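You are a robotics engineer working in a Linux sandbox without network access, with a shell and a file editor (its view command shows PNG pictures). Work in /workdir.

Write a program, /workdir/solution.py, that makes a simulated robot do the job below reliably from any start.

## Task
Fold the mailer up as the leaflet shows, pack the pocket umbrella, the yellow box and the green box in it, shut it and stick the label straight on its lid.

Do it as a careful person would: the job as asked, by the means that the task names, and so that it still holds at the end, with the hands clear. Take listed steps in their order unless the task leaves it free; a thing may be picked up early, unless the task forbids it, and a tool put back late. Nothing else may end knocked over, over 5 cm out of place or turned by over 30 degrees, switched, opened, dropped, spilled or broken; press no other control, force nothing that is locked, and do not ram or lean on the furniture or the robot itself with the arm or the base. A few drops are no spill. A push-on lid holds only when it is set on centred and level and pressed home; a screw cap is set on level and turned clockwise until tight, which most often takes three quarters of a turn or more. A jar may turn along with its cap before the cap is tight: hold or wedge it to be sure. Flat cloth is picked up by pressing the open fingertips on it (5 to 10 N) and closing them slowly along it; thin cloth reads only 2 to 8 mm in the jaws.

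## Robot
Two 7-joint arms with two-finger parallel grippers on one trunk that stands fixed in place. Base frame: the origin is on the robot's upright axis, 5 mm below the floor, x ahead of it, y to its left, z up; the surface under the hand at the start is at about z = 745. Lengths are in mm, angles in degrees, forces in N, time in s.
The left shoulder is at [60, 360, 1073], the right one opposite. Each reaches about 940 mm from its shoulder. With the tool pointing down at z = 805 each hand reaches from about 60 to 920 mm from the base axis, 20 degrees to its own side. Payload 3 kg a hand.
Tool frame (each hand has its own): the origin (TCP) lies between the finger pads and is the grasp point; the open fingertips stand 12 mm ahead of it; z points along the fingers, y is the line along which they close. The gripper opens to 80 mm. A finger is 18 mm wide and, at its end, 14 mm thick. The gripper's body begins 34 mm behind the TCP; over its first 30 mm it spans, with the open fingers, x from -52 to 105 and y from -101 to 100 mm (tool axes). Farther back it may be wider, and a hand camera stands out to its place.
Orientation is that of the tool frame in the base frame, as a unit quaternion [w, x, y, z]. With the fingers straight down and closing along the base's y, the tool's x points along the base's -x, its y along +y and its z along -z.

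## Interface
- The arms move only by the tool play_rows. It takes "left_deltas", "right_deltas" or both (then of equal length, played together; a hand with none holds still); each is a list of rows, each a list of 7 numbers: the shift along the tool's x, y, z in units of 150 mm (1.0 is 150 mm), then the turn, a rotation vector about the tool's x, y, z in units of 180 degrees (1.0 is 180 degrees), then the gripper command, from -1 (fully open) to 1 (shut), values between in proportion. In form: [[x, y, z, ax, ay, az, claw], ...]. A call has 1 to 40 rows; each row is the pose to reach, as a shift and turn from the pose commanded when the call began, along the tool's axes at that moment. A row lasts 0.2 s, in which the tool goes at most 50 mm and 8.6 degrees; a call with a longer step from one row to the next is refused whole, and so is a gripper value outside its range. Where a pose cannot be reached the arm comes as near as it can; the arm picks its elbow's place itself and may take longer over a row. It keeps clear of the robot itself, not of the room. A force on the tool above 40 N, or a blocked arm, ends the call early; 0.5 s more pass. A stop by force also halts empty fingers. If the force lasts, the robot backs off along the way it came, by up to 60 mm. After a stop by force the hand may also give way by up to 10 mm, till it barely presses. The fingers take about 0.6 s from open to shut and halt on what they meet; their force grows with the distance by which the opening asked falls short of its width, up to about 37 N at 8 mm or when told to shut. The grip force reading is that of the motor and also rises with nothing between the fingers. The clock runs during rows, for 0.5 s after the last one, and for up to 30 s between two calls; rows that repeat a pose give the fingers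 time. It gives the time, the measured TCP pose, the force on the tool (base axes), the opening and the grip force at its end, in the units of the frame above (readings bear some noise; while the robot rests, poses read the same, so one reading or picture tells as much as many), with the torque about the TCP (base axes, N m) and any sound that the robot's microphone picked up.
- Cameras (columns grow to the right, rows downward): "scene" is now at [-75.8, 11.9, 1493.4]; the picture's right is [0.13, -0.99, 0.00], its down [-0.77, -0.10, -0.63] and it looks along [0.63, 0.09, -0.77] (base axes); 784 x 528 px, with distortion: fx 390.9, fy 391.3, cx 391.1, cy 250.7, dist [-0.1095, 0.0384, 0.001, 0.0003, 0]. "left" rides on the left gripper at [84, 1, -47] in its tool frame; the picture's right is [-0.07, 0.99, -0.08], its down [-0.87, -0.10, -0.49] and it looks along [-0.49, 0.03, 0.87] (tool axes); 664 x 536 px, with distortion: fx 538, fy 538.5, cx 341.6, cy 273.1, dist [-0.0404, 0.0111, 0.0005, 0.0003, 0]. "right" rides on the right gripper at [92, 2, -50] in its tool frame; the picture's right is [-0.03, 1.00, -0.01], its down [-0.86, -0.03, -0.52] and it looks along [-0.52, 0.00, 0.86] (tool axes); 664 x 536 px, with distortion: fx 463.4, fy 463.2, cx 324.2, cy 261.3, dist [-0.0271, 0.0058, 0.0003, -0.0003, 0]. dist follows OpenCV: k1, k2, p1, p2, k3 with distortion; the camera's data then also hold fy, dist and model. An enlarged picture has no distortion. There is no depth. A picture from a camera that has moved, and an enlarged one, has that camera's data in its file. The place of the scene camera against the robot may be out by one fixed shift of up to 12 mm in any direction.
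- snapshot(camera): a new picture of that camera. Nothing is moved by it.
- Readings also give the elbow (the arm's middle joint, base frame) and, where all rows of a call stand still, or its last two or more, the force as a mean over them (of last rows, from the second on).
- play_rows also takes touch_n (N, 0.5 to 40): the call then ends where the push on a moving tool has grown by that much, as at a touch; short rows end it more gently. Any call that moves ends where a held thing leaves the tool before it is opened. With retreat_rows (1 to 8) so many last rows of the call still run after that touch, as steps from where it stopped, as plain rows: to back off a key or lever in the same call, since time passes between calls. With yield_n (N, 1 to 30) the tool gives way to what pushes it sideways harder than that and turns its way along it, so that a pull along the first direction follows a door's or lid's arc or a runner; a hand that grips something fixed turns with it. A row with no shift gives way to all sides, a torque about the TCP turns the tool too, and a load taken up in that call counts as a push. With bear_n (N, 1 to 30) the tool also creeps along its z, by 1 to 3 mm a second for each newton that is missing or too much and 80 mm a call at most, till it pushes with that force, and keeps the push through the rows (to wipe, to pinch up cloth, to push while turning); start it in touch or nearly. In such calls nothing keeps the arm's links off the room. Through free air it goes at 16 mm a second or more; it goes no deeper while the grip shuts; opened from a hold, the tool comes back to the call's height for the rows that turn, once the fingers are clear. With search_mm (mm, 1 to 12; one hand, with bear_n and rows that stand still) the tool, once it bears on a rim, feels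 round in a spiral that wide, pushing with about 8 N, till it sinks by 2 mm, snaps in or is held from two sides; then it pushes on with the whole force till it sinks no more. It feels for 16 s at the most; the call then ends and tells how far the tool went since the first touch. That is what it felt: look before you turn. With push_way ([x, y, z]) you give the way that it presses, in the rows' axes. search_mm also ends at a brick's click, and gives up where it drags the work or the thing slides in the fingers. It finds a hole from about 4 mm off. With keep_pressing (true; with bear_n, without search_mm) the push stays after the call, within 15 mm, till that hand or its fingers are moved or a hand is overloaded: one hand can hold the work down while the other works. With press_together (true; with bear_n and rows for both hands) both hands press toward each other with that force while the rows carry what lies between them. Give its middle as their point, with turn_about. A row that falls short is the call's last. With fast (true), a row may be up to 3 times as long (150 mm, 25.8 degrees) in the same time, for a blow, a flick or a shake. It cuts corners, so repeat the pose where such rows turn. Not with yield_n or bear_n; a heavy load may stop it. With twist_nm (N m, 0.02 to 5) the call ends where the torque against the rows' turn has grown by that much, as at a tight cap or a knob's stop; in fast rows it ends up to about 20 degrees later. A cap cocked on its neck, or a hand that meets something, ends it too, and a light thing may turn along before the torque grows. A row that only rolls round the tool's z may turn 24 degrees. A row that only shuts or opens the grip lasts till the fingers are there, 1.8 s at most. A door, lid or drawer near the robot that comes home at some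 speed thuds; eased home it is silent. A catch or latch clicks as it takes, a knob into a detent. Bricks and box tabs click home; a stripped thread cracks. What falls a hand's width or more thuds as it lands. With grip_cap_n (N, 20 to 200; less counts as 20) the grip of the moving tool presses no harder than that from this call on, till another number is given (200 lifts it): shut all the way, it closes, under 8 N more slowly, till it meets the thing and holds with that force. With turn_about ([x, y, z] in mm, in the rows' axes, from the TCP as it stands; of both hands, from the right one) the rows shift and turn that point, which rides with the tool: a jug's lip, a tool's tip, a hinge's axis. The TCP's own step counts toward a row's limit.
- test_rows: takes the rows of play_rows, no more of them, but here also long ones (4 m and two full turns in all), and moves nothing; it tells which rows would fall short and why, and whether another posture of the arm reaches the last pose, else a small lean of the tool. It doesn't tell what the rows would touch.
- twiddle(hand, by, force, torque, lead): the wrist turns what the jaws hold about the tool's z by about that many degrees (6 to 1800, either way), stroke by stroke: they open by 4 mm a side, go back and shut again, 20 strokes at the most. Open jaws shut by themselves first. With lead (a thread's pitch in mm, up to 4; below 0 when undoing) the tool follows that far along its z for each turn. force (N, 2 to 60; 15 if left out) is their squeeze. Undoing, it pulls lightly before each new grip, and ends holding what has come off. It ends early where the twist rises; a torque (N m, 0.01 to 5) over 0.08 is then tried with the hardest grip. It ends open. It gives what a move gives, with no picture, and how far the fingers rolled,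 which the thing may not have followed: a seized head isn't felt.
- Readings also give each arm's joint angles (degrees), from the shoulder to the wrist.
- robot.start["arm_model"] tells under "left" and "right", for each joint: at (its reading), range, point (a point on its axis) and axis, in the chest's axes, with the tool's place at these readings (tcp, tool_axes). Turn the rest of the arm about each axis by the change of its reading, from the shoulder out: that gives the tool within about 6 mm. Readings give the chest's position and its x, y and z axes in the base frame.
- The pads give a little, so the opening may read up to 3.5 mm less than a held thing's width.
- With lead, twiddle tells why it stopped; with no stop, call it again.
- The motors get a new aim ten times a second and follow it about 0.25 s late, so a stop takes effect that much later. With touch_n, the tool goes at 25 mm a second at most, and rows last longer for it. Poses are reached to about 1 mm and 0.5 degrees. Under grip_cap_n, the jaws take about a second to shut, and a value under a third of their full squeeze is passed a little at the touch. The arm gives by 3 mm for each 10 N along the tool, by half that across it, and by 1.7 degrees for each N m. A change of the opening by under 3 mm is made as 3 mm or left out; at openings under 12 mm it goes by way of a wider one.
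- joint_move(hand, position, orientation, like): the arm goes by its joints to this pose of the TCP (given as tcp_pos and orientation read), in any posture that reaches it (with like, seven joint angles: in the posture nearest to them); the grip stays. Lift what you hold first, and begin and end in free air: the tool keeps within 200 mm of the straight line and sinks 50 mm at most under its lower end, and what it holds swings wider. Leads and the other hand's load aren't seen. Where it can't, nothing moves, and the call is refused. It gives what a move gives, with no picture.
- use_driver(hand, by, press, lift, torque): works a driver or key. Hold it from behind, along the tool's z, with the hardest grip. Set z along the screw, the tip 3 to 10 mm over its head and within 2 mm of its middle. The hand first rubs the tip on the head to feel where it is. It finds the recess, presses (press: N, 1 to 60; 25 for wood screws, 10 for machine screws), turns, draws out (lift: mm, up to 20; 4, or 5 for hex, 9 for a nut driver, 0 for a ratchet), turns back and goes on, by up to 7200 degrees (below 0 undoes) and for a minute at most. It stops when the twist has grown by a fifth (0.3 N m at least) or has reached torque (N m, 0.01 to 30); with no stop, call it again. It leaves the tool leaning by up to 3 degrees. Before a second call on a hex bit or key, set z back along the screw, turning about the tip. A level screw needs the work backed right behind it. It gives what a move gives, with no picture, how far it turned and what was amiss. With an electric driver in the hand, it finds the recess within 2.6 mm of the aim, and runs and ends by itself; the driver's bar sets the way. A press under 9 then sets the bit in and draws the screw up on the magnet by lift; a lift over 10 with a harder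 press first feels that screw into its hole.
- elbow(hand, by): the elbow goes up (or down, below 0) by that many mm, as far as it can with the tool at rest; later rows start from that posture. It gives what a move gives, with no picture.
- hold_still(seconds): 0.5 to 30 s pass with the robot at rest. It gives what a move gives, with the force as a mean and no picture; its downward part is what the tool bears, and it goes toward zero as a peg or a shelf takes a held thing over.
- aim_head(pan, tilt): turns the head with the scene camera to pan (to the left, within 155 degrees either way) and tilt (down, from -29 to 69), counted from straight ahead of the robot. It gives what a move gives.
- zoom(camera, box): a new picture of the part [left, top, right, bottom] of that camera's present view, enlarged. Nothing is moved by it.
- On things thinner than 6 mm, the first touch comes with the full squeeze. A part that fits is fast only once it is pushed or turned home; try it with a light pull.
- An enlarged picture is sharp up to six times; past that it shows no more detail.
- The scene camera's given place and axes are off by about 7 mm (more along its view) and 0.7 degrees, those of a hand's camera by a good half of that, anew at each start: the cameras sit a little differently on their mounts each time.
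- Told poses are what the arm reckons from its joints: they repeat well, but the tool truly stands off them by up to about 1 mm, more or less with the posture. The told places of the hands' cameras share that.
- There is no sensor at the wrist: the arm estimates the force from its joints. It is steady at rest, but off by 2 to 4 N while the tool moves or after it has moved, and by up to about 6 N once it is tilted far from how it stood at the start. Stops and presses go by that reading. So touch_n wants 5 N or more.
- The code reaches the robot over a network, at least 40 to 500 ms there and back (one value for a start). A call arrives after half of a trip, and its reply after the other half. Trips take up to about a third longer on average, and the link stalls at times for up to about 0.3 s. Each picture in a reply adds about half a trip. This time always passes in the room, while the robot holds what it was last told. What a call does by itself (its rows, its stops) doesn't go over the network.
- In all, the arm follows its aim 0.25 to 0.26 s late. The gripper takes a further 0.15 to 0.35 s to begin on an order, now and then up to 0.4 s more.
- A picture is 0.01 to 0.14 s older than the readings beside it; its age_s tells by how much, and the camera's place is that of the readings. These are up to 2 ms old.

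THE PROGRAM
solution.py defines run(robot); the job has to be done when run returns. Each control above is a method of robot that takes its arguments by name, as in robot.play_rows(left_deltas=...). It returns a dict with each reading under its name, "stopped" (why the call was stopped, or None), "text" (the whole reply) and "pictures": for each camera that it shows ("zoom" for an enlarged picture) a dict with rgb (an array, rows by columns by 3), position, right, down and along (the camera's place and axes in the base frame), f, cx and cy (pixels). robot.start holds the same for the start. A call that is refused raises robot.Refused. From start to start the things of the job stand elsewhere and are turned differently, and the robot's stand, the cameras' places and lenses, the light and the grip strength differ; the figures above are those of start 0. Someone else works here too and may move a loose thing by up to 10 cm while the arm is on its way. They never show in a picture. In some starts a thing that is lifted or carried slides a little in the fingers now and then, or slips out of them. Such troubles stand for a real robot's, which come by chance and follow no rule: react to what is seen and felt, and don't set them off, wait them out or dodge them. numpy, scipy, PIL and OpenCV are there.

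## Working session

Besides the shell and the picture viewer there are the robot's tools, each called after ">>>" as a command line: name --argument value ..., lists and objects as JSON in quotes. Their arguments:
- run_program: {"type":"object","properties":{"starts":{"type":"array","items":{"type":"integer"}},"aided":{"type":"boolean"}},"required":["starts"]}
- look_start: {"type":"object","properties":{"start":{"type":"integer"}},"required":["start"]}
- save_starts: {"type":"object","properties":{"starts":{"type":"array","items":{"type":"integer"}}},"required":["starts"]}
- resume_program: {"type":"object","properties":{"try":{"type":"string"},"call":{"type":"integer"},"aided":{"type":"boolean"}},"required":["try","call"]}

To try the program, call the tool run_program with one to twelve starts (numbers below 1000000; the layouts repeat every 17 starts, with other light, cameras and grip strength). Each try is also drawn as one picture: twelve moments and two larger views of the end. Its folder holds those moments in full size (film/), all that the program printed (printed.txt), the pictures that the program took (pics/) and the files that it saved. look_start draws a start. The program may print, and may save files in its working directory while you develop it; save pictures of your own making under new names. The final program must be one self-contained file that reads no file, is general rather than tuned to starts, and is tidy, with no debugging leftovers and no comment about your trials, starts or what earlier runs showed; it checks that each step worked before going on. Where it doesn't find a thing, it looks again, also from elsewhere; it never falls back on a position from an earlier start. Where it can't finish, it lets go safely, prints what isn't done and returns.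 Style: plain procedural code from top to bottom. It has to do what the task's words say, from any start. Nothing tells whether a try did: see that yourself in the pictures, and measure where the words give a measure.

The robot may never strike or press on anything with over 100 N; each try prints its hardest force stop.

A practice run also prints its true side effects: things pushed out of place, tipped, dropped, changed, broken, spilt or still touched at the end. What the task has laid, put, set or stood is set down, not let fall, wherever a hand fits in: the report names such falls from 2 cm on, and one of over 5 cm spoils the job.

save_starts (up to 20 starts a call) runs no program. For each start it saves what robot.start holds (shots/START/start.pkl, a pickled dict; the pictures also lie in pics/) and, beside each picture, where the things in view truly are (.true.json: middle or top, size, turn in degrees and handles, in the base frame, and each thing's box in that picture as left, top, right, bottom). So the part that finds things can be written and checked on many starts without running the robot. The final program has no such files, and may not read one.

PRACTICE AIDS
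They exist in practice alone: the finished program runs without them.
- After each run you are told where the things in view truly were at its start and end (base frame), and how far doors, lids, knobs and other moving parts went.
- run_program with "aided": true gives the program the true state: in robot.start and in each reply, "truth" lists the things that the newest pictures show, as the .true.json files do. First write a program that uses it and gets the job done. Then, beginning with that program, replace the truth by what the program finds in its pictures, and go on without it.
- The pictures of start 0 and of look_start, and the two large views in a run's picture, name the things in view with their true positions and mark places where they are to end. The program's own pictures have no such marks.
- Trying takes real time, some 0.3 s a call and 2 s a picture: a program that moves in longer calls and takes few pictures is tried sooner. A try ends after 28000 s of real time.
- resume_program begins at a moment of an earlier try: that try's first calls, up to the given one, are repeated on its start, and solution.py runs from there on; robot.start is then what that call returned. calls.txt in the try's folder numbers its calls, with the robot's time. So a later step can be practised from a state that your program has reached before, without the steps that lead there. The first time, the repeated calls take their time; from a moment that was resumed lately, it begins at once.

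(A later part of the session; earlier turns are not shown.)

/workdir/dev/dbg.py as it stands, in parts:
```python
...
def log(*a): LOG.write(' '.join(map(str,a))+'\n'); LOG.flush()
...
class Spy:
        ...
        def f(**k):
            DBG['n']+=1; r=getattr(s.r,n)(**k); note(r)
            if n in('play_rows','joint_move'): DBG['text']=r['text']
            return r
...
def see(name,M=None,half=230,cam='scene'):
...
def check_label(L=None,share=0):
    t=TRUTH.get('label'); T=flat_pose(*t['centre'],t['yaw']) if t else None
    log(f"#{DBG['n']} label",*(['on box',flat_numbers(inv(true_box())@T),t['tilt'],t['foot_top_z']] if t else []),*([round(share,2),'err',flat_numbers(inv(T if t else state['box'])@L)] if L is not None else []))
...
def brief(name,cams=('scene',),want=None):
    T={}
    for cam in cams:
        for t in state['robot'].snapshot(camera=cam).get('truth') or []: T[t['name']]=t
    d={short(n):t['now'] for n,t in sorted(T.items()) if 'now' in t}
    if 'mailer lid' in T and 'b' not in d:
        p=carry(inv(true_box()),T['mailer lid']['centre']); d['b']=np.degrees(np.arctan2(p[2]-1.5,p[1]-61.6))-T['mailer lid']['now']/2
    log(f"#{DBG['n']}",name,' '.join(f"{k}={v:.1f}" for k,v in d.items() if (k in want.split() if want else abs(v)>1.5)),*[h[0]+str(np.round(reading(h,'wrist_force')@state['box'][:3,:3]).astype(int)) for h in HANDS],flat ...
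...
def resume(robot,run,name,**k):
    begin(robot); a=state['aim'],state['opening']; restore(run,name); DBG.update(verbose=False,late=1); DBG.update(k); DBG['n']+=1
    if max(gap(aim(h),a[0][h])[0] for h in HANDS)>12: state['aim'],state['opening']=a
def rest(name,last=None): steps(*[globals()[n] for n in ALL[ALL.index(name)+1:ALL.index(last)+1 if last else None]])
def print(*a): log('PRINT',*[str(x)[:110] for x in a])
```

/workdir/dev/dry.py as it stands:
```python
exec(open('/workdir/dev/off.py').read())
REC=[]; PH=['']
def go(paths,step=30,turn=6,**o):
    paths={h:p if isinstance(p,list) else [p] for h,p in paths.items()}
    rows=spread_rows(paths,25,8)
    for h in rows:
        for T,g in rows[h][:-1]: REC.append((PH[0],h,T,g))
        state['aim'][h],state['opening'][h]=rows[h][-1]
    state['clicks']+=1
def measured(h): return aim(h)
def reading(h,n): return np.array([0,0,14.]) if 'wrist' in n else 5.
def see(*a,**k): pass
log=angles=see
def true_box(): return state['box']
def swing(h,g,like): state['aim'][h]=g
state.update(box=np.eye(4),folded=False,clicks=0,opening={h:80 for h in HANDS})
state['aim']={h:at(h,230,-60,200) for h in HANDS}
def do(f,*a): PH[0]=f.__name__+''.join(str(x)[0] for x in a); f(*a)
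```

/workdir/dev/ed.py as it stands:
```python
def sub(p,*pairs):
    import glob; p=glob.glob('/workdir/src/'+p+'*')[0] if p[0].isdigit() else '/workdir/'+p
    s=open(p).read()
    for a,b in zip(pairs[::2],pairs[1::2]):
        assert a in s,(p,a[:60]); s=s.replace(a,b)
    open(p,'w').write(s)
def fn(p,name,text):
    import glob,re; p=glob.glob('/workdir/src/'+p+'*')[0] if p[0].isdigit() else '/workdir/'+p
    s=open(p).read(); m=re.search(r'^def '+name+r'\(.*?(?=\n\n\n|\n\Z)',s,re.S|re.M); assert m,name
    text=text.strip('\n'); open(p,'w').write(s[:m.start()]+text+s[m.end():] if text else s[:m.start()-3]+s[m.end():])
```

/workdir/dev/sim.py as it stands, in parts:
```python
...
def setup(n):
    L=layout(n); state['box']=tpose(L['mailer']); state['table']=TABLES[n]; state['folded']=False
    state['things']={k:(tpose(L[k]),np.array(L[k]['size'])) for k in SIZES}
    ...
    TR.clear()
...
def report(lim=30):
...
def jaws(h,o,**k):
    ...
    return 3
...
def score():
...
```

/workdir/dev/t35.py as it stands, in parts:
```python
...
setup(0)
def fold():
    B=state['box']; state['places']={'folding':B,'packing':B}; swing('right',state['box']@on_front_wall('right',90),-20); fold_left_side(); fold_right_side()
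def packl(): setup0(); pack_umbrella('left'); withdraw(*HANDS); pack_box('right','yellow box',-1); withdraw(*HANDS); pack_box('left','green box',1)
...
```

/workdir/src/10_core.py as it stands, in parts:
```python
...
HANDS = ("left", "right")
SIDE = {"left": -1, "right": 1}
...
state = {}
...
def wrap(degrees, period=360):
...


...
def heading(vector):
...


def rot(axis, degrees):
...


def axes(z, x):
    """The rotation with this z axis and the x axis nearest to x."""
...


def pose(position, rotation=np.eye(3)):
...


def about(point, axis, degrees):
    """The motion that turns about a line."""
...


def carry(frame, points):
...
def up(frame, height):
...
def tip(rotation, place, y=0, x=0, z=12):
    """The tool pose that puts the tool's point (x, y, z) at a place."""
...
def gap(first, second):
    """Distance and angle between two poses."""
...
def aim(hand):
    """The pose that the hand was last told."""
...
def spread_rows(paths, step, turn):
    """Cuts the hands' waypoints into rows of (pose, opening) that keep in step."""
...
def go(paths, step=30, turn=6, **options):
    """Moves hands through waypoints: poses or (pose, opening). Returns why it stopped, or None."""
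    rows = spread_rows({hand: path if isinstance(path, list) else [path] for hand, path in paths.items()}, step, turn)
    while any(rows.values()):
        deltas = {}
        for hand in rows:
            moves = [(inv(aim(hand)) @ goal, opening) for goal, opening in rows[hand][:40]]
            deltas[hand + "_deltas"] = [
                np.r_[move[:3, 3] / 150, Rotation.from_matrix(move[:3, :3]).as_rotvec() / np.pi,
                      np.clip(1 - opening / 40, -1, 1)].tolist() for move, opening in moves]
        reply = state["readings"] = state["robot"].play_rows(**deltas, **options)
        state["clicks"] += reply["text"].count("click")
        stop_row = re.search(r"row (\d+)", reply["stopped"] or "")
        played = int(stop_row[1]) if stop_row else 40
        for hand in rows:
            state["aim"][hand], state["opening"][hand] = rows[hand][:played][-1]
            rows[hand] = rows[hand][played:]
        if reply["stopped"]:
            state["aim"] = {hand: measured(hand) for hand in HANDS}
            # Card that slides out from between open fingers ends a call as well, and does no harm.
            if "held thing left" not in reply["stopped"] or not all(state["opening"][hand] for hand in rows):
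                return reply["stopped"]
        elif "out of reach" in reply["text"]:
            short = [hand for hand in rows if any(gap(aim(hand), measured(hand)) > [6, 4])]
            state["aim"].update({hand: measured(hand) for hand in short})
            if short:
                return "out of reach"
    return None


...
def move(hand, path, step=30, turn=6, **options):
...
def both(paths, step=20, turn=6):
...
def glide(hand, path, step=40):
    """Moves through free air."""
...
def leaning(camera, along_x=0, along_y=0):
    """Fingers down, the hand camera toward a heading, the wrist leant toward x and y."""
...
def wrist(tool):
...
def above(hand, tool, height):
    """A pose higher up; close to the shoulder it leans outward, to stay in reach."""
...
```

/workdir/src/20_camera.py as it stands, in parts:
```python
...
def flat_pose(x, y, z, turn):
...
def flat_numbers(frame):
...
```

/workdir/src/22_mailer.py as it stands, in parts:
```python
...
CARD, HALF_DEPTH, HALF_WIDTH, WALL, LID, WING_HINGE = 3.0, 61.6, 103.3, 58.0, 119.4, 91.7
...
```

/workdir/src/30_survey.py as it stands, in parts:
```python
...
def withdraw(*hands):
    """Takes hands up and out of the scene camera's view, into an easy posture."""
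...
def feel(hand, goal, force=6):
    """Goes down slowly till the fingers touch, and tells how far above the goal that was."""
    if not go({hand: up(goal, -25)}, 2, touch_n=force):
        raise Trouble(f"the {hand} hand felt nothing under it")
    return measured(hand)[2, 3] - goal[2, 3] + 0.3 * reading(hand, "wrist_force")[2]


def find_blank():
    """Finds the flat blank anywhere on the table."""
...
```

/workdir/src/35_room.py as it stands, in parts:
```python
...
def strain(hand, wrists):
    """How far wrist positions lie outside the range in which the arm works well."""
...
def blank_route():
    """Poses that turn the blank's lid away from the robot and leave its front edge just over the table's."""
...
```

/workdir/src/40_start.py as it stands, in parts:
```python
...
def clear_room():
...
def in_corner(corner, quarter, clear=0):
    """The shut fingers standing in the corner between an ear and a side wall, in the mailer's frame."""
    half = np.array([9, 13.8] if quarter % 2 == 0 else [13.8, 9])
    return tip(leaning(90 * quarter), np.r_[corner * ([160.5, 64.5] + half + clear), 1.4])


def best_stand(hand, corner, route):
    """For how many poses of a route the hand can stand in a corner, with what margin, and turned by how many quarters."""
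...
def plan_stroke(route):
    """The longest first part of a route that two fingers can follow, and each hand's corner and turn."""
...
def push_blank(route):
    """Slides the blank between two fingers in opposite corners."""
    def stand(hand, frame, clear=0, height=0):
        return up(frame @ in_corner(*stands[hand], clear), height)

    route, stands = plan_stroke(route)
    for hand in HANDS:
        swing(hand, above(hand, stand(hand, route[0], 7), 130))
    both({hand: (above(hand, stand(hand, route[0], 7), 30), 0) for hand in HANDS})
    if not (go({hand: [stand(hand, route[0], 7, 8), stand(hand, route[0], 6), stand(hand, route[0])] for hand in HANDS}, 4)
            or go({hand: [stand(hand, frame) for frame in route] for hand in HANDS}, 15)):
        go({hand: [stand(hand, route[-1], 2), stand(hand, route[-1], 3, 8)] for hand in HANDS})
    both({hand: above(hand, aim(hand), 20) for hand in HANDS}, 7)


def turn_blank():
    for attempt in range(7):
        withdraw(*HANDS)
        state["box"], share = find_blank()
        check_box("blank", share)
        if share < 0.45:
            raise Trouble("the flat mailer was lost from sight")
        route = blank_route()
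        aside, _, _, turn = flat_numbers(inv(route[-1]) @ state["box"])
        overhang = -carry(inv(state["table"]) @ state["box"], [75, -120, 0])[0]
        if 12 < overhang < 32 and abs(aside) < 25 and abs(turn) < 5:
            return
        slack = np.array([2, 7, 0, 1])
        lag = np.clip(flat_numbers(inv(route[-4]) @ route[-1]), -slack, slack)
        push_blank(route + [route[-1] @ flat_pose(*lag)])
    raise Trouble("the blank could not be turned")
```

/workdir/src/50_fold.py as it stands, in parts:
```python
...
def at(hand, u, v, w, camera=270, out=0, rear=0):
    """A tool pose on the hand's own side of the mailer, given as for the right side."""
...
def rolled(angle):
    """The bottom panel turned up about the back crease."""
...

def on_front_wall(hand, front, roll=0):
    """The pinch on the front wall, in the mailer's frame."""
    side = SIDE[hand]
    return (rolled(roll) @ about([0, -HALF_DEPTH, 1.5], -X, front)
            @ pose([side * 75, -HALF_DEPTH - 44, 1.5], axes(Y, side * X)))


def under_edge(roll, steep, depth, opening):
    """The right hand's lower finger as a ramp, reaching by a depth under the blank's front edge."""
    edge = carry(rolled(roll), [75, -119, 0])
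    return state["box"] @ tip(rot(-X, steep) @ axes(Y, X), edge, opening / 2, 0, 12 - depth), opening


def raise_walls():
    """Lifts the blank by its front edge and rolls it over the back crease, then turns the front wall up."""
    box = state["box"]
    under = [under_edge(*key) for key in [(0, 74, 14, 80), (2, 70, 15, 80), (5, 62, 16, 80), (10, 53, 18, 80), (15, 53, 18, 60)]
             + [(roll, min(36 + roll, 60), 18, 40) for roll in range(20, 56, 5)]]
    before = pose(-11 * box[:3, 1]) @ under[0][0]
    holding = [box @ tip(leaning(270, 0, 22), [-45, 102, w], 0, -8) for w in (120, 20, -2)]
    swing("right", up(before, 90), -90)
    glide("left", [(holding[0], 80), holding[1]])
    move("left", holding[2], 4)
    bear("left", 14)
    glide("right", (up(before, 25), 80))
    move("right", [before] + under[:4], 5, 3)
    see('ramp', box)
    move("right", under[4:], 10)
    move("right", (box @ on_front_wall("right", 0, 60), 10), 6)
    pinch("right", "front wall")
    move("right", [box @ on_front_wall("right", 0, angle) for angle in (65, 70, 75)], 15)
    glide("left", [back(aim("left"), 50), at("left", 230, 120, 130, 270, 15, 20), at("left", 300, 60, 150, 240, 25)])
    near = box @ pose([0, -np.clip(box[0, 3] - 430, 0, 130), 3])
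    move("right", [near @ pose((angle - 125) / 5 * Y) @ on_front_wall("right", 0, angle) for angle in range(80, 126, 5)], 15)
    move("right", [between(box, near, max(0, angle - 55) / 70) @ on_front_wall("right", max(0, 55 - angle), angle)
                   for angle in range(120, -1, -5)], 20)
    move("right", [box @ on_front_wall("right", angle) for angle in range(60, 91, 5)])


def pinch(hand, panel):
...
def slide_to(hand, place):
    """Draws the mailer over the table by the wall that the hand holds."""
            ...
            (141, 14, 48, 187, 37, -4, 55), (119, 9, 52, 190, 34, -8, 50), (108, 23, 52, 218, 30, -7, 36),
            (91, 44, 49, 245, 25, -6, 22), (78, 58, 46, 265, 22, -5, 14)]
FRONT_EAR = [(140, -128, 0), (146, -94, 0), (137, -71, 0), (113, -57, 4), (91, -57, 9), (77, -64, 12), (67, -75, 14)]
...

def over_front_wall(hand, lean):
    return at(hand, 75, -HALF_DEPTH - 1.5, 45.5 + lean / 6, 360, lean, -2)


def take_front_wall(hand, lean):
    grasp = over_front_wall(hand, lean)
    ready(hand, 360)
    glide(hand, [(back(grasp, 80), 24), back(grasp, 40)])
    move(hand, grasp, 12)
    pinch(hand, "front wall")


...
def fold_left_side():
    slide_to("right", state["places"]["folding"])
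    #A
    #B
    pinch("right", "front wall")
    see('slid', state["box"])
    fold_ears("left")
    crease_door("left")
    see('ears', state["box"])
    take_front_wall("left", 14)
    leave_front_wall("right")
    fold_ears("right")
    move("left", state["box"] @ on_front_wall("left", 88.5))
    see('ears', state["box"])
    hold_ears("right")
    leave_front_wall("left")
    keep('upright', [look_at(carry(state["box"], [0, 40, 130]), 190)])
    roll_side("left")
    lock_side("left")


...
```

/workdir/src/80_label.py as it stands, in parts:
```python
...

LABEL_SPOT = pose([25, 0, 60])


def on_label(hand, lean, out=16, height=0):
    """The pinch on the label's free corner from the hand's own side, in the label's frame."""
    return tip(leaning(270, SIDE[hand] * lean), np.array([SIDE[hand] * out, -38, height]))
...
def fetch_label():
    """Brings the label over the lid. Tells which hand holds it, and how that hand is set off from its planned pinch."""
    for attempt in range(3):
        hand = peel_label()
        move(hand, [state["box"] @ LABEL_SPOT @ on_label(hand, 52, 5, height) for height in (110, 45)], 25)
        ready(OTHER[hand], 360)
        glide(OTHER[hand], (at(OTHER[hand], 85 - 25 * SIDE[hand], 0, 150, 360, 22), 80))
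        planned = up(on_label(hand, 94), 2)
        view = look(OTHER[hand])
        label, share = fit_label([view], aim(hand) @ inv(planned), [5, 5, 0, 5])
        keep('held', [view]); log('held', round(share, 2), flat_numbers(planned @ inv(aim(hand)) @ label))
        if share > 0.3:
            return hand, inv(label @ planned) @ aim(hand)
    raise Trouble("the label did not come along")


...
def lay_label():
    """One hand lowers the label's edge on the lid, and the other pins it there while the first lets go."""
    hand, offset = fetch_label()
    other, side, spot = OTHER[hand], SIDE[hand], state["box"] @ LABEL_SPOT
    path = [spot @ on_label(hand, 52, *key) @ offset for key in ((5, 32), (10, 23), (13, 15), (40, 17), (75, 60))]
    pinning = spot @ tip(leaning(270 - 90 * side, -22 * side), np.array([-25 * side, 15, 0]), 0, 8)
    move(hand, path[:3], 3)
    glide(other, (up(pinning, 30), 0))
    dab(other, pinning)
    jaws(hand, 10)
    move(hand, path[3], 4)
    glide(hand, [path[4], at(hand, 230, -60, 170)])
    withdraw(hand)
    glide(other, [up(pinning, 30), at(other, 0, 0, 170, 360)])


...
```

```bash
cd /workdir/dev; python3 - <<'E'
exec(open('/workdir/dev/ed.py').read())
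sub('50','''    #A
    #B
    pinch("right", "front wall")
''','','''    move("left", state["box"] @ on_front_wall("left", 88.5))
''','','(78, 58, 46, 265, 22','(77, 58, 42, 265, 22','(91, 44, 49, 245','(91, 44, 48, 245')
fn('50','on_front_wall','''def on_front_wall(front, roll=0):
    """The right hand's first pinch on the front wall, in the mailer's frame."""
    return rolled(roll) @ about([0, -HALF_DEPTH, 1.5], -X, front) @ pose([75, -HALF_DEPTH - 45, 1.5], rot(Z, 13) @ axes(Y, X))
''')
t=open('/workdir/src/50_fold.py').read().replace('on_front_wall("right", ','on_front_wall('); open('/workdir/src/50_fold.py','w').write(t)
E
sed -i "s/on_front_wall('right',90)/on_front_wall(90)/" t35.py; python3 t35.py fold; cat > t45.py <<'E'
exec(open('sim.py').read())
for n in range(17):
    setup(n); raise_walls(); slide_to("right", state["places"]["folding"]); a=report(20); s=score(); TR.clear(); fold_left_side(); print(n,np.round(s),a,report(20))
E
python3 t45.py
```

```text
fold (520, 0, -90) -10/16j4  fold_earsL=21 take_front_wallL=-10 leave_front_wallR=-10 fold_earsR=23
fold (526, 38, -85) -14/13j4  fold_earsL=19 take_front_wallL=-14 leave_front_wallR=-14 fold_earsR=24
fold (514, 38, -100)  19/15j4  take_front_wallL=19 leave_front_wallR=19
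fold (573, 5, -90)   1/24j4  take_front_wallL=2 leave_front_wallR=1
fold (529, 79, -90)  -2/12j4  fold_earsL=24 take_front_wallL=-2 leave_front_wallR=-2
fold (518, 100, -95)  16/10j4  take_front_wallL=22 leave_front_wallR=22 fold_earsR=16
fold (544, 163, -90)  22/11j4  take_front_wallL=25 leave_front_wallR=25 fold_earsR=22
fold (474, 197, -100)   8/ 4j4  fold_earsR=8 roll_sideL=15 lock_sideL=20
0 [50.  1.  5. 10.] {'raise_wallsR rj6': 1, 'slide_toR rj6': 1, 'slide_toR rj5': 1, 'slide_toR rerr': -9} {'slide_toR rj5': 1, 'slide_toR rerr': -9, 'crease_doorR rj6': 2, 'crease_doorR rj5': 1, 'crease_doorR rerr': -9, 'leave_front_wallR rj5': 1, 'leave_front_wallR rerr': -29}
1 [50.  1.  6.  0.] {'raise_wallsR rj6': 1, 'slide_toR rj6': 1} {'slide_toR rj6': 1, 'crease_doorR rj6': 1, 'leave_front_wallR rj6': 1, 'leave_front_wallR rj5': 1, 'leave_front_wallR rerr': -14}
2 [57.  1.  6.  0.] {'slide_toR rj6': 1} {'slide_toR rj6': 4, 'crease_doorR rj7': 3, 'leave_front_wallR rj7': 3, 'leave_front_wallR rj6': 1, 'leave_front_wallR rj5': 1, 'leave_front_wallR rerr': -9}
3 [61.  1.  5.  9.] {'slide_toR rj6': 1, 'slide_toR rj5': 1, 'slide_toR rerr': -8} {'slide_toR rj5': 1, 'slide_toR rerr': -8, 'crease_doorR rj6': 4, 'crease_doorR rj5': 1, 'crease_doorR rerr': -8, 'leave_front_wallR rj5': 1, 'leave_front_wallR rerr': -25, 'leave_front_wallR rj6': 1}
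4 [56.  1.  6.  6.] {'slide_toR rj6': 1, 'slide_toR rerr': -5} {'slide_toR rj6': 1, 'slide_toR rerr': -5, 'crease_doorR rj5': 1, 'crease_doorR rerr': -10, 'leave_front_wallR rj5': 1, 'leave_front_wallR rerr': -21, 'leave_front_wallR rj6': 1, 'fold_earsR gap': 15}
5 [50.  1.  5.  1.] {'raise_wallsR rj6': 2, 'raise_wallsR rj5': 1, 'slide_toR rj5': 1} {'slide_toR rj6': 4, 'crease_doorR rj6': 3, 'leave_front_wallR rj6': 2, 'leave_front_wallR rj5': 1, 'leave_front_wallR rerr': -11}
6 [64.  1.  5.  2.] {'slide_toR rj6': 1, 'slide_toR rj5': 1, 'slide_toR rerr': -2} {'slide_toR rj5': 1, 'slide_toR rerr': -2, 'crease_doorR rj6': 5, 'crease_doorR rj5': 1, 'crease_doorR rerr': -2, 'leave_front_wallR rj5': 1, 'leave_front_wallR rerr': -20}
7 [55.  1.  6.  0.] {'raise_wallsR rj6': 4, 'slide_toR rj6': 1} {'slide_toR rj6': 1, 'crease_doorR rj6': 1, 'leave_front_wallR rj6': 1, 'leave_front_wallR rj5': 1, 'leave_front_wallR rerr': -17}
8 [66.  3.  6.  0.] {'slide_toR rj6': 3} {'slide_toR rj6': 3, 'crease_doorR rj6': 3, 'leave_front_wallR rj6': 1, 'leave_front_wallR rj5': 1, 'leave_front_wallR rerr': -9}
9 [58.  1.  5. 35.] {'slide_toR rj6': 1, 'slide_toR rj5': 1, 'slide_toR rerr': -34} {'slide_toR rj5': 1, 'slide_toR rerr': -34, 'crease_doorR rj5': 1, 'crease_doorR rerr': -34, 'leave_front_wallR rj5': 1, 'leave_front_wallR rerr': -46, 'leave_front_wallR rj6': 1}
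10 [56.  1.  5.  7.] {'slide_toR rj6': 1, 'slide_toR rj5': 1, 'slide_toR rerr': -7} {'slide_toR rj5': 1, 'slide_toR rerr': -7, 'crease_doorR rj6': 2, 'crease_doorR rj5': 1, 'crease_doorR rerr': -7, 'leave_front_wallR rj5': 1, 'leave_front_wallR rerr': -31}
11 [57.  1.  6. 25.] {'raise_wallsR rj6': 4, 'slide_toR rj6': 1, 'slide_toR rerr': -24} {'slide_toR rj6': 1, 'slide_toR rerr': -24, 'fold_earsL lj4': 3, 'crease_doorR rj6': 1, 'crease_doorR rerr': -24, 'leave_front_wallR rj6': 1, 'leave_front_wallR rerr': -36, 'leave_front_wallR rj7': 1, 'swingR rj7': 4, 'fold_earsR gap': 7, 'roll_sideL gap': 12, 'lock_sideL gap': 18}
12 [49.  1.  5.  2.] {'raise_wallsR rj6': 1, 'slide_toR rj6': 1, 'slide_toR rj5': 1} {'slide_toR rj5': 1, 'crease_doorR rj6': 5, 'crease_doorR rj5': 1, 'leave_front_wallR rj5': 1, 'leave_front_wallR rerr': -20}
13 [45.  1.  5. 26.] {'raise_wallsR rj6': 1, 'raise_wallsR rj5': 1, 'raise_wallsR rerr': -26, 'slide_toR rj5': 1, 'slide_toR rerr': -22} {'slide_toR rj5': 1, 'slide_toR rerr': -12, 'crease_doorR rj6': 1, 'crease_doorR rj5': 1, 'crease_doorR rerr': -12, 'leave_front_wallR rj5': 1, 'leave_front_wallR rerr': -32}
14 [54.  1.  6.  0.] {'raise_wallsR rj6': 3, 'slide_toR rj6': 1} {'slide_toR rj6': 1, 'crease_doorR rj6': 1, 'leave_front_wallR rj6': 1, 'leave_front_wallR rj5': 1, 'leave_front_wallR rerr': -14}
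15 [53.  1.  6.  0.] {'raise_wallsR rj6': 1, 'slide_toR rj6': 1} {'slide_toR rj6': 3, 'crease_doorR rj6': 3, 'leave_front_wallR rj6': 1, 'leave_front_wallR rj5': 1, 'leave_front_wallR rerr': -10}
16 [58.  1.  6.  0.] {'slide_toR rj6': 1} {'slide_toR rj6': 2, 'crease_doorR rj6': 2, 'leave_front_wallR rj6': 1, 'leave_front_wallR rj5': 1, 'leave_front_wallR rerr': -12}
```

```bash
cd /workdir/dev; python3 - <<'E'
exec(open('/workdir/dev/ed.py').read())
sub('50','pose([75, -HALF_DEPTH - 45, 1.5], rot(Z, 13) @ axes(Y, X))','pose([85, -HALF_DEPTH - 44, 1.5], axes(Y, X))','[75, -119, 0]','[85, -119, 0]',
'''def over_front_wall(hand, lean):
    return at(hand, 75, -HALF_DEPTH - 1.5, 45.5 + lean / 6, 360, lean, -2)


''','','grasp = over_front_wall(hand, lean)','grasp = at(hand, max(91 - lean / 2, 75), -HALF_DEPTH - 1.5, 45.5 + lean / 6, 360, lean, -2)')
sub('40','[75, -120, 0]','[85, -120, 0]')
E
python3 t45.py
```

```text
0 [37. 22.  4.  0.] {} {'take_front_wallL gap': 12, 'leave_front_wallR gap': 11}
1 [37. 22.  4.  0.] {} {}
2 [43. 22.  4.  0.] {} {}
3 [47. 19.  4.  0.] {} {}
4 [42. 22.  4.  0.] {} {'fold_earsR gap': 19}
5 [37. 22.  4.  0.] {} {}
6 [49. 13.  4.  0.] {} {}
7 [41. 22.  4.  0.] {} {}
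8 [52.  8.  4.  0.] {} {}
9 [44. 20.  4.  0.] {} {'leave_front_wallR gap': 18}
10 [42. 20.  4.  0.] {} {'take_front_wallL gap': 12, 'leave_front_wallR gap': 11}
11 [43.  9.  4.  0.] {} {'fold_earsL lj4': 3, 'fold_earsL gap': 13, 'take_front_wallL gap': 4, 'leave_front_wallR gap': 2, 'fold_earsR gap': 15, 'roll_sideL gap': 12, 'lock_sideL gap': 18}
12 [36. 22.  4.  0.] {} {}
13 [28. 22.  4.  0.] {} {}
14 [40. 22.  4.  0.] {} {}
15 [40. 22.  4.  0.] {} {}
16 [44. 22.  4.  0.] {} {}
```

```bash
cd /workdir/dev; python3 - <<'E'
exec(open('/workdir/dev/ed.py').read())
sub('50','max(91 - lean / 2, 75)','84 if lean < 25 else 75','take_front_wall("left", 14)','take_front_wall("left", 18)')
E
python3 t45.py | grep -v '{} {}'; cat > t46.py <<'E'
exec(open('sim.py').read())
S=pickle.load(open('/workdir/runs/112_start12/clear_room.state','rb')); state.update(S)
for x,y,a in [(644,-82,69),(621,-97,65),(614,-73,59),(609,-69,56)]:
    state['box']=flat_pose(x,y,S['box'][2,3],a); R=blank_route(); r,st=plan_stroke(R); print(x,y,a,len(r),len(R),st,[flat_numbers(f)[[0,1,3]].astype(int).tolist() for f in R[3:16:2]])
    for corner in np.array([(1, 1), (1, -1), (-1, 1), (-1, -1)]):
        sl=[int(abs(wrap(heading(f[:2, :2] @ (corner * [170, 75])) + 90))) for f in R]
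        if sl[0]<140: print('  ',corner,sl[:20:3],[best_stand(h,corner*SIDE[h],R) for h in HANDS],[[int(strain(h,wrist(f@in_corner(corner*SIDE[h],0)))) for f in R[:20:4]] for h in HANDS])
E
python3 t46.py | sed 's/np.int64//g;s/np.float64//g;s/array//g;s/\(\.[0-9]\)[0-9]*/\1/g'
```

```text
4 [42. 22.  4.  0.] {} {'fold_earsR gap': 18}
11 [43.  9.  4.  0.] {} {'fold_earsL lj4': 3, 'fold_earsL gap': 13, 'roll_sideL gap': 12, 'lock_sideL gap': 18}
644 -82 69 10 40 {'left': (([ 1, -1]), 1), 'right': (([-1,  1]), 2)} [[645, -52, 69], [631, -42, 64], [603, -63, 55], [566, -75, 45], [532, -71, 36], [519, -67, 27], [512, -62, 18]]
   [ 1 -1] [135, 135, 125, 112, 98, 84, 70] [((40), (23.7), 1), ((0), (30.0), 3)] [[0, 0, 0, 0, 0], [246, 309, 132, 0, 0]]
   [-1  1] [44, 44, 54, 67, 81, 95, 109] [((19), (-0.6), 1), ((40), (-3.7), 3)] [[117, 78, 96, 70, 114], [0, 0, 0, 0, 0]]
   [-1 -1] [2, 2, 6, 20, 34, 47, 61] [((40), (14.4), 1), ((0), (30.0), 3)] [[0, 0, 0, 0, 0], [0, 0, 0, 0, 29]]
621 -97 65 10 39 {'left': (([ 1, -1]), 1), 'right': (([-1,  1]), 2)} [[622, -58, 65], [611, -56, 60], [584, -71, 51], [551, -78, 41], [525, -82, 32], [515, -77, 23], [510, -71, 14]]
   [ 1 -1] [131, 131, 121, 108, 94, 80, 66] [((39), (23.7), 1), ((0), (30.0), 3)] [[0, 0, 0, 0, 0], [173, 255, 72, 0, 0]]
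   [-1  1] [48, 48, 58, 71, 85, 99, 113] [((17), (-0.9), 1), ((39), (-3.7), 3)] [[109, 54, 89, 98, 143], [0, 0, 0, 2, 0]]
   [-1 -1] [1, 1, 10, 24, 38, 52, 66] [((39), (12.5), 2), ((0), (30.0), 3)] [[0, 0, 0, 0, 0], [0, 0, 0, 15, 34]]
614 -73 59 8 38 {'left': (([ 1, -1]), 1), 'right': (([-1,  1]), 2)} [[614, -59, 59], [602, -72, 54], [569, -69, 45], [540, -65, 36], [519, -61, 26], [512, -57, 17], [511, -52, 8]]
   [ 1 -1] [125, 125, 116, 102, 88, 74, 60] [((38), (23.7), 1), ((0), (30.0), 3)] [[0, 0, 0, 0, 0], [198, 226, 39, 0, 0]]
   [-1  1] [54, 54, 63, 77, 91, 105, 119] [((38), (-5.9), 2), ((38), (-3.7), 3)] [[112, 92, 86, 84, 134], [0, 0, 0, 0, 0]]
   [-1 -1] [7, 7, 16, 30, 43, 57, 71] [((38), (16.6), 2), ((0), (30.0), 3)] [[0, 0, 0, 0, 0], [0, 0, 0, 19, 21]]
609 -69 56 8 37 {'left': (([ 1, -1]), 1), 'right': (([-1,  1]), 2)} [[609, -66, 55], [594, -64, 51], [561, -65, 42], [534, -61, 32], [516, -57, 23], [511, -53, 14], [513, -48, 4]]
   [ 1 -1] [122, 122, 112, 98, 85, 71, 57] [((37), (23.7), 1), ((0), (30.0), 3)] [[0, 0, 0, 0, 0], [192, 197, 20, 0, 0]]
   [-1  1] [57, 57, 67, 81, 94, 108, 122] [((37), (-4.1), 1), ((37), (-3.7), 3)] [[118, 114, 84, 88, 140], [0, 0, 0, 0, 0]]
   [-1 -1] [10, 10, 19, 33, 47, 61, 75] [((37), (16.8), 2), ((0), (30.0), 3)] [[0, 0, 0, 0, 0], [0, 0, 0, 22, 14]]
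```

```bash
cd /workdir/dev; cat > e37.py <<'E'
def run(robot):
    resume(robot,'112_start12','clear_room',n=92)
    withdraw(*HANDS); state["box"], share = find_blank(); route,stands=plan_stroke(blank_route())
    def stand(hand, frame, clear=0, height=0): return up(frame @ in_corner(*stands[hand], clear), height)
    def tell():
        r=state['readings']; state['robot'].snapshot(camera='scene'); M=true_box()
        log(flat_numbers(M),*[f"{h[0]} {carry(inv(M)@measured(h),[0,0,12])} F{reading(h,'wrist_force')}" for h in HANDS])
    for hand in HANDS: swing(hand, above(hand, stand(hand, route[0], 7), 130))
    both({hand: (above(hand, stand(hand, route[0], 7), 30), 0) for hand in HANDS})
    go({hand: stand(hand, route[0], 7, 8) for hand in HANDS}, 4)
    for h in HANDS:
        log('felt',h,feel(h,stand(h,route[0],7))); go({h:stand(h,route[0],7,8)})
    go({hand: [stand(hand, route[0], 7, 8), stand(hand, route[0], 6), stand(hand, route[0])] for hand in HANDS}, 4); tell()
    for f in route[2::2]:
        go({hand: stand(hand,f) for hand in HANDS},15); tell()
    see('a',None,330)
E
cd ..; dev/mk e37
```

```text
(no output)
```

>>> resume_program --try "112_start12" --call 92 --aided true

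```text
start 12: the program ran to its end; ended at 178 s after 25 calls; force stops 0; side effects: um box right front ear is still touched; picture: runs/113_start12/film.png
truly, at the start (base frame, mm): mailer middle [644.0, -81.0, 750.0], turned 69.0 degrees; pocket umbrella middle [554.0, 376.0, 762.0], turned -14.0 degrees; mailer inside top [640.0, -80.0, 752.0], turned 69.0 degrees; yellow box middle [574.0, 222.0, 760.0], turned 81.0 degrees; green box middle [447.0, -356.0, 760.0], turned -126.0 degrees; label middle [537.0, -423.0, 824.0], turned -80.0 degrees; mailer left back ear middle [516.0, -169.0, 750.0], turned to 0.0 degrees (shut 90.0, open 0.0); mailer right back ear middle [605.0, 69.0, 750.0], turned to 0.0 degrees (shut 90.0, open 0.0); mailer left inner wall middle [575.0, -265.0, 750.0], turned to 0.0 degrees (shut 90.0, open 0.0); mailer left wall top middle [586.0, -235.0, 750.0], turned to 0.0 degrees (shut 90.0, open 0.0); mailer right lid wing middle [514.0, 89.0, 750.0], turned to 0.0 degrees (shut 90.0, open 0.0); mailer left lid wing middle [435.0, -124.0, 750.0], turned to 0.0 degrees (shut 90.0, open 0.0); mailer left outer wall middle [598.0, -205.0, 750.0], turned to 0.0 degrees (shut 90.0, open 0.0); mailer right wall top middle [702.0, 73.0, 750.0], turned to 0.0 degrees (shut 90.0, open 0.0); mailer right inner wall middle [713.0, 103.0, 750.0], turned to 0.0 degrees (shut 90.0, open 0.0); label feeder middle [574.0, -416.0, 786.0], turned -80.0 degrees
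truly, at the end (base frame, mm): mailer middle [634.0, -81.0, 750.0], turned 67.0 degrees; pocket umbrella middle [552.0, 472.0, 762.0], turned -14.0 degrees; mailer inside top [630.0, -79.0, 752.0], turned 67.0 degrees; yellow box middle [709.0, 349.0, 760.0], turned 81.0 degrees; label middle [537.0, -423.0, 824.0], turned -80.0 degrees; mailer right front ear middle [766.0, 1.0, 750.0], turned to -0.0 degrees (shut 90.0, open 0.0); mailer left lid wing middle [423.0, -114.0, 750.0], turned to 0.0 degrees (shut 90.0, open 0.0); mailer right outer wall middle [686.0, 41.0, 750.0], turned to 0.0 degrees (shut 90.0, open 0.0); mailer right wall top middle [699.0, 71.0, 750.0], turned to -0.0 degrees (shut 90.0, open 0.0); mailer right inner wall middle [711.0, 100.0, 750.0], turned to 0.0 degrees (shut 90.0, open 0.0); mailer front wall middle [717.0, -116.0, 750.0], turned to 0.0 degrees (shut 90.0, open 0.0); mailer lid middle [469.0, -10.0, 750.0], turned to 0.0 degrees (shut 90.0, open 0.0); mailer right back ear middle [602.0, 71.0, 750.0], turned to 0.0 degrees (shut 90.0, open 0.0); mailer back wall middle [551.0, -45.0, 750.0], turned to -0.0 degrees (shut 90.0, open 0.0); mailer tuck flap middle [390.0, 23.0, 750.0], turned to -0.0 degrees (shut 90.0, open 0.0); leaflet middle [974.0, 61.0, 882.0], turned -92.0 degrees
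truly, parts that move: mailer left back ear turns from 90 (shut) to 0 (open) degrees: 0 at the start, 0 to 0 on the way, 0 at the end; mailer right back ear turns from 90 (shut) to 0 (open) degrees: 0 at the start, 0 to 0 on the way, 0 at the end; mailer left inner wall turns from 90 (shut) to 0 (open) degrees: 0 at the start, 0 to 0 on the way, 0 at the end; mailer left wall top turns from 90 (shut) to 0 (open) degrees: 0 at the start, 0 to 0 on the way, 0 at the end; mailer right lid wing turns from 90 (shut) to 0 (open) degrees: 0 at the start, 0 to 0 on the way, 0 at the end; mailer left lid wing turns from 90 (shut) to 0 (open) degrees: 0 at the start, 0 to 0 on the way, 0 at the end; mailer left outer wall turns from 90 (shut) to 0 (open) degrees: 0 at the start, 0 to 0 on the way, 0 at the end; mailer right wall top turns from 90 (shut) to 0 (open) degrees: 0 at the start, 0 to 0 on the way, -0 at the end
```

```bash
cd /workdir; T=14 W=260 dev/lg
```

```text
/workdir/runs/113_start12
felt left -2.124999999999927
felt right -1.9849999999999501
[644. -81. 749.  69.] l [173.8 -73.2   2.6] F[ 2.1 -1.5 -0.9] r [-170.9   77.1    3. ] F[0.8 1.1 2. ]
[645. -78. 749.  69.] l [187.5 -67.4   3.1] F[ 1.6 -0.2  1.6] r [-156.2   83.     3.1] F[ 1.3 -0.5  2.3]
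[645. -72. 749.  70.] l [198.  -67.2   2.9] F[ 0.5 -2.7  0.2] r [-143.9   88.8    3.1] F[1.8 1.1 1.9]
[641. -75. 749.  69.] l [167.7 -71.4   3. ] F[ 2.1 -0.2  2.4] r [-148.8  131.9    2.7] F[3.4 1.1 1.7]
[634. -81. 749.  67.] l [139.9 -69.9   2.9] F[ 1.6 -1.5  2.3] r [-148.4  171.6    3.3] F[2.8 1.3 0.6]
#117 pic 01a  ('at', [-2, 10, -2], 0)
```

```bash
cd /workdir/dev; cat > e37.py <<'E'
def run(robot):
    resume(robot,'112_start12','clear_room',n=92)
    withdraw(*HANDS); state['robot'].snapshot(camera='scene'); M=true_box()
    for h,spots in (('left',[(185,-85,0),(140,-85,3),(185,90,0),(40,60,3),(0,150,3)]),('right',[(-185,90,0),(-140,90,3),(-40,0,3),(0,150,3),(100,0,3)])):
        for s in spots:
            g=tip(leaning(180+45*SIDE[h]),carry(M,s)); glide(h,[(up(g,40),0),up(g,20)]); 
            go({h:up(g,6)},2); f0=reading(h,'wrist_force')[2]; z=lambda: measured(h)[2,3]-g[2,3]; o=f"free z{z():.1f} F{f0:.1f}"
            a=feel(h,g); o+=f" | touch z{z():.1f} F{reading(h,'wrist_force')[2]:.1f} old {a:.2f}"
            for d in (4,1.5,-1.5,-3):
                go({h:up(g,a+d)},1); o+=f" | z{z():.1f} F{reading(h,'wrist_force')[2]:.1f}"
            log(h[0],s,o); go({h:up(g,40)})
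        withdraw(h)
E
cd ..; dev/mk e37
```

```text
(no output)
```

>>> resume_program --try "112_start12" --call 92 --aided true

```text
start 12: the program ran to its end; ended at 295 s after 90 calls; force stops 0; side effects: none; picture: runs/114_start12/film.png
truly, at the start (base frame, mm): mailer middle [644.0, -81.0, 750.0], turned 69.0 degrees; pocket umbrella middle [554.0, 376.0, 762.0], turned -14.0 degrees; mailer inside top [640.0, -80.0, 752.0], turned 69.0 degrees; yellow box middle [574.0, 222.0, 760.0], turned 81.0 degrees; green box middle [447.0, -356.0, 760.0], turned -126.0 degrees; label middle [537.0, -423.0, 824.0], turned -80.0 degrees; mailer left back ear middle [516.0, -169.0, 750.0], turned to 0.0 degrees (shut 90.0, open 0.0); mailer right back ear middle [605.0, 69.0, 750.0], turned to 0.0 degrees (shut 90.0, open 0.0); mailer left inner wall middle [575.0, -265.0, 750.0], turned to 0.0 degrees (shut 90.0, open 0.0); mailer left wall top middle [586.0, -235.0, 750.0], turned to 0.0 degrees (shut 90.0, open 0.0); mailer right lid wing middle [514.0, 89.0, 750.0], turned to 0.0 degrees (shut 90.0, open 0.0); mailer left lid wing middle [435.0, -124.0, 750.0], turned to 0.0 degrees (shut 90.0, open 0.0); mailer left outer wall middle [598.0, -205.0, 750.0], turned to 0.0 degrees (shut 90.0, open 0.0); mailer right wall top middle [702.0, 73.0, 750.0], turned to 0.0 degrees (shut 90.0, open 0.0); mailer right inner wall middle [713.0, 103.0, 750.0], turned to 0.0 degrees (shut 90.0, open 0.0); label feeder middle [574.0, -416.0, 786.0], turned -80.0 degrees
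truly, at the end (base frame, mm): mailer middle [645.0, -81.0, 750.0], turned 70.0 degrees; pocket umbrella middle [552.0, 472.0, 762.0], turned -14.0 degrees; mailer inside top [641.0, -80.0, 752.0], turned 70.0 degrees; yellow box middle [709.0, 349.0, 760.0], turned 81.0 degrees; green box middle [777.0, -414.0, 760.0], turned -126.0 degrees; label middle [537.0, -423.0, 824.0], turned -80.0 degrees; label feeder middle [574.0, -416.0, 786.0], turned -80.0 degrees; mailer left inner wall middle [576.0, -265.0, 750.0], turned to -0.0 degrees (shut 90.0, open 0.0); mailer left wall top middle [587.0, -236.0, 750.0], turned to -0.0 degrees (shut 90.0, open 0.0)
truly, parts that move: mailer left back ear turns from 90 (shut) to 0 (open) degrees: 0 at the start, 0 to 0 on the way, 0 at the end; mailer right back ear turns from 90 (shut) to 0 (open) degrees: 0 at the start, 0 to 0 on the way, 0 at the end; mailer left inner wall turns from 90 (shut) to 0 (open) degrees: 0 at the start, 0 to 0 on the way, -0 at the end; mailer left wall top turns from 90 (shut) to 0 (open) degrees: 0 at the start, 0 to 0 on the way, -0 at the end; mailer right lid wing turns from 90 (shut) to 0 (open) degrees: 0 at the start, 0 to 0 on the way, 0 at the end; mailer left lid wing turns from 90 (shut) to 0 (open) degrees: 0 at the start, 0 to 0 on the way, 0 at the end; mailer left outer wall turns from 90 (shut) to 0 (open) degrees: 0 at the start, 0 to 0 on the way, 0 at the end; mailer right wall top turns from 90 (shut) to 0 (open) degrees: 0 at the start, 0 to 0 on the way, -0 at the end
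```

```bash
cd /workdir; T=14 W=260 dev/lg
```

```text
/workdir/runs/114_start12
l (185, -85, 0) free z6.4 F0.1 | touch z0.0 F0.9 old 0.27 | z4.1 F-1.2 | z1.6 F1.2 | z0.1 F2.8 | z0.0 F6.9
l (140, -85, 3) free z6.3 F0.7 | touch z0.2 F1.1 old 0.53 | z4.0 F1.7 | z2.1 F0.7 | z0.0 F2.3 | z-0.1 F6.9
l (185, 90, 0) free z5.5 F1.6 | touch z0.3 F1.5 old 0.75 | z3.8 F0.6 | z2.3 F-0.3 | z0.2 F2.7 | z0.2 F6.5
l (40, 60, 3) free z5.8 F-0.3 | touch z0.1 F0.3 old 0.19 | z3.7 F2.4 | z1.6 F1.3 | z-0.1 F4.2 | z-0.1 F8.4
l (0, 150, 3) free z6.3 F-0.1 | touch z0.0 F3.0 old 0.90 | z5.2 F0.5 | z2.4 F2.3 | z0.1 F1.1 | z0.0 F5.0
r (-185, 90, 0) free z6.0 F1.9 | touch z0.4 F2.2 old 1.06 | z4.9 F0.3 | z2.6 F0.7 | z0.3 F3.7 | z0.3 F6.8
r (-140, 90, 3) free z5.7 F2.0 | touch z0.2 F2.0 old 0.80 | z4.5 F0.3 | z2.2 F2.2 | z0.2 F5.5 | z0.2 F7.7
r (-40, 0, 3) free z6.0 F2.5 | touch z0.3 F1.6 old 0.78 | z4.7 F0.6 | z2.5 F2.9 | z0.2 F4.8 | z0.2 F9.8
r (0, 150, 3) free z6.5 F1.3 | touch z0.2 F3.4 old 1.22 | z5.1 F0.8 | z2.5 F1.9 | z0.3 F3.5 | z0.3 F7.4
r (100, 0, 3) free z6.1 F0.8 | touch z0.3 F1.9 old 0.87 | z4.9 F0.3 | z2.7 F2.6 | z0.3 F3.9 | z0.3 F6.5
```

```bash
cd /workdir; tail -8 runs/112_start16/calls.txt | cut -c1-250; sed -n 1266,1272p runs/112_start16/solution.py
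```

```text
139 233.3 s play_rows
140 235.4 s play_rows
141 237.8 s play_rows
142 239.1 s elbow
143 240.3 s play_rows
144 241.6 s play_rows
145 241.7 s snapshot
146 241.8 s zoom

def fold_left_side():
    slide_to("right", state["places"]["folding"])
    jaws("right", 8)
    move("right", over_front_wall("right", 28))
    pinch("right", "front wall")
    see('slid', state["box"])
```

```bash
cd /workdir/dev; python3 - <<'E'
exec(open('/workdir/dev/ed.py').read())
sub('30',' + 0.3 * reading(hand, "wrist_force")[2]','')
sub('40','+ half + clear), 1.4])','+ half + clear), 1.3])','    both({hand: above(hand, aim(hand), 20) for hand in HANDS}, 7)','    go({hand: above(hand, aim(hand), 20) for hand in HANDS}, 7)')
sub('80','path = [spot @ on_label(hand, 52, *key) @ offset for key in ((5, 32), (10, 23), (13, 15), (40, 17), (75, 60))]',
 'path = [spot @ on_label(hand, *key) @ offset for key in LAYING[hand]]',
 'LABEL_SPOT = pose([25, 0, 60])\n','''LABEL_SPOT = pose([25, 0, 60])
# Rows of lean, out, height. The left hand reaches across the lid, so it has to stand steeper.
LAYING = {"right": [(52, 5, 32), (52, 10, 23), (52, 13, 15), (52, 40, 17), (52, 75, 60)],
          "left": [(39, -2, 35), (34, 6, 24), (29, 11, 15), (29, 40, 17), (29, 75, 60)]}
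''','on_label(hand, 52, 5, height) for height in (110, 45)]','on_label(hand, 52, 5, height) for height in (110, 60)]')
E
cat > e37.py <<'E'
def run(robot):
    resume(robot,'112_start16','raise_walls',n=140,verbose=True,q=1)
    def tell(): brief('x'); log(gap(aim('right'),measured('right')),reading('right','joint angles'),reading('right','wrist_torque'),state['readings']['text'][-100:].split('\n')[-1])
    global raise_elbow
    re_=raise_elbow; raise_elbow=lambda h:tell()
    slide_to("right", state["places"]["folding"]); re_('right'); tell(); jaws('right',8); tell()
E
cd ..; dev/mk e37
```

```text
(no output)
```

>>> resume_program --try "112_start16" --call 140 --aided true

```text
start 16: the program ran to its end; ended at 242 s after 7 calls; force stops 0; side effects: um box front is still touched; picture: runs/115_start16/film.png
truly, at the start (base frame, mm): mailer middle [478.0, -62.0, 739.0], turned -60.0 degrees; pocket umbrella middle [548.0, 335.0, 750.0], turned 126.0 degrees; mailer inside top [481.0, -60.0, 740.0], turned -60.0 degrees; yellow box middle [476.0, -403.0, 749.0], turned 175.0 degrees; green box middle [513.0, 198.0, 749.0], turned -43.0 degrees; label middle [593.0, -342.0, 812.0], turned -63.0 degrees; label feeder middle [627.0, -325.0, 775.0], turned -63.0 degrees; mailer right inner wall middle [577.0, -232.0, 739.0], turned to 0.0 degrees (shut 90.0, open 0.0); mailer right front ear middle [465.0, -217.0, 739.0], turned to -0.0 degrees (shut 90.0, open 0.0); mailer right wall top middle [561.0, -205.0, 739.0], turned to 0.0 degrees (shut 90.0, open 0.0); mailer left lid wing middle [576.0, 127.0, 739.0], turned to 0.0 degrees (shut 90.0, open 0.0); mailer right outer wall middle [545.0, -177.0, 739.0], turned to 0.0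 degrees (shut 90.0, open 0.0); mailer tuck flap middle [706.0, 72.0, 739.0], turned to -0.0 degrees (shut 90.0, open 0.0); mailer left back ear middle [490.0, 93.0, 739.0], turned to 0.0 degrees (shut 90.0, open 0.0); mailer lid middle [632.0, 29.0, 739.0], turned to -0.0 degrees (shut 90.0, open 0.0); mailer right back ear middle [619.0, -127.0, 739.0], turned to 0.0 degrees (shut 90.0, open 0.0)
truly, at the end (base frame, mm): mailer middle [523.0, 43.0, 740.0], turned -90.0 degrees; pocket umbrella middle [545.0, 477.0, 750.0], turned 126.0 degrees; mailer inside top [527.0, 43.0, 742.0], turned -90.0 degrees; yellow box middle [446.0, -472.0, 749.0], turned 175.0 degrees; green box middle [659.0, 364.0, 749.0], turned -43.0 degrees; label middle [593.0, -342.0, 812.0], turned -63.0 degrees; mailer right front ear middle [453.0, -84.0, 768.0], turned to 0.0 degrees (shut 90.0, open 0.0); mailer front wall middle [453.0, 43.0, 769.0], turned to 71.1 degrees (shut 90.0, open 0.0); mailer right outer wall middle [523.0, -90.0, 740.0], turned to 0.1 degrees (shut 90.0, open 0.0); mailer right wall top middle [523.0, -122.0, 740.0], turned to -0.0 degrees (shut 90.0, open 0.0); mailer right inner wall middle [523.0, -154.0, 740.0], turned to 0.0 degrees (shut 90.0, open 0.0); mailer back wall middle [605.0, 43.0, 759.0], turned to 46.3 degrees (shut 90.0, open 0.0); mailer left front ear middle [453.0, 170.0, 768.0], turned to 0.0 degrees (shut 90.0, open 0.0); mailer left inner wall middle [523.0, 239.0, 740.0], turned to 0.0 degrees (shut 90.0, open 0.0); mailer left outer wall middle [523.0, 175.0, 740.0], turned to 0.0 degrees (shut 90.0, open 0.0); mailer right lid wing middle [670.0, -71.0, 822.0], turned to 0.4 degrees (shut 90.0, open 0.0)
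truly, parts that move: mailer right inner wall turns from 90 (shut) to 0 (open) degrees: 0 at the start, 0 to 0 on the way, 0 at the end; mailer right front ear turns from 90 (shut) to 0 (open) degrees: -0 at the start, -0 to -0 on the way, 0 at the end; mailer right wall top turns from 90 (shut) to 0 (open) degrees: 0 at the start, 0 to 0 on the way, -0 at the end; mailer left lid wing turns from 90 (shut) to 0 (open) degrees: 0 at the start, 0 to 0.2 on the way, 0.2 at the end; mailer right outer wall turns from 90 (shut) to 0 (open) degrees: 0 at the start, -0.2 to 0.4 on the way, 0.1 at the end; mailer tuck flap turns from 90 (shut) to 0 (open) degrees: -0 at the start, -0 to -0 on the way, 0 at the end; mailer left back ear turns from 90 (shut) to 0 (open) degrees: 0 at the start, 0 to 0.1 on the way, 0.1 at the end; mailer lid turns from 90 (shut) to 0 (open) degrees: -0 at the start, -0 to 3.4 on the way, 0.5 at the end
```

```bash
cd /workdir; T=14 W=260 dev/lg
```

```text
/workdir/runs/115_start16
 #142 slide_to r e[1.  0.3] F[-3  2  3] g2.9[  2  31  33 131 -39  27 -22]  
#143 x b=46.5 f=90.0 l[ 1 -1  0] r[-2 -3  3] [1 0 0]
[1.  0.3] [  2.3  31.8  33.3 131.4 -39.5  27.  -22.3] [-0.1 -0.2  0. ] head pan, tilt: [1.9, 52.9]
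#145 x b=46.7 f=89.6 l[-1  0  1] r[-3 -3  4] [2 1 0]
[1.3 0.1] [ 26.7  26.3  11.5 133.7 -13.7  21.  -40.1] [ 0.2 -0.3  0. ] head pan, tilt: [1.9, 52.9]
 #146 run r e[1.2 0.4] F[-1  2  0] g8.3[ 27  26  11 133 -14  20 -39]  
#147 x b=46.3 f=71.1 l[-1 -1  1] r[-2 -1  0] [ 2 12  0]
[1.2 0.4] [ 27.2  26.3  11.  133.8 -14.3  20.7 -39.2] [ 0.  -0.2  0.1] head pan, tilt: [1.9, 52.9]
```

```bash
cd /workdir/dev; python3 - <<'E'
exec(open('/workdir/dev/ed.py').read())
sub('10','''                return reply["stopped"]
        elif''','''                return reply["stopped"]
            rows = spread_rows(rows, step, turn)
        elif''')
E
cat > e37.py <<'E'
def run(robot):
    resume(robot,'112_start10','shut',n=336,verbose=False)
    global dab
    d=dab
    def dab2(h,t):
        if h=='right': see('lay',None,150); check_label()
        d(h,t)
        if h=='right': see('lay',None,150); check_label()
    dab=dab2
    rest('shut')
E
cd ..; dev/mk e37
```

```text
(no output)
```

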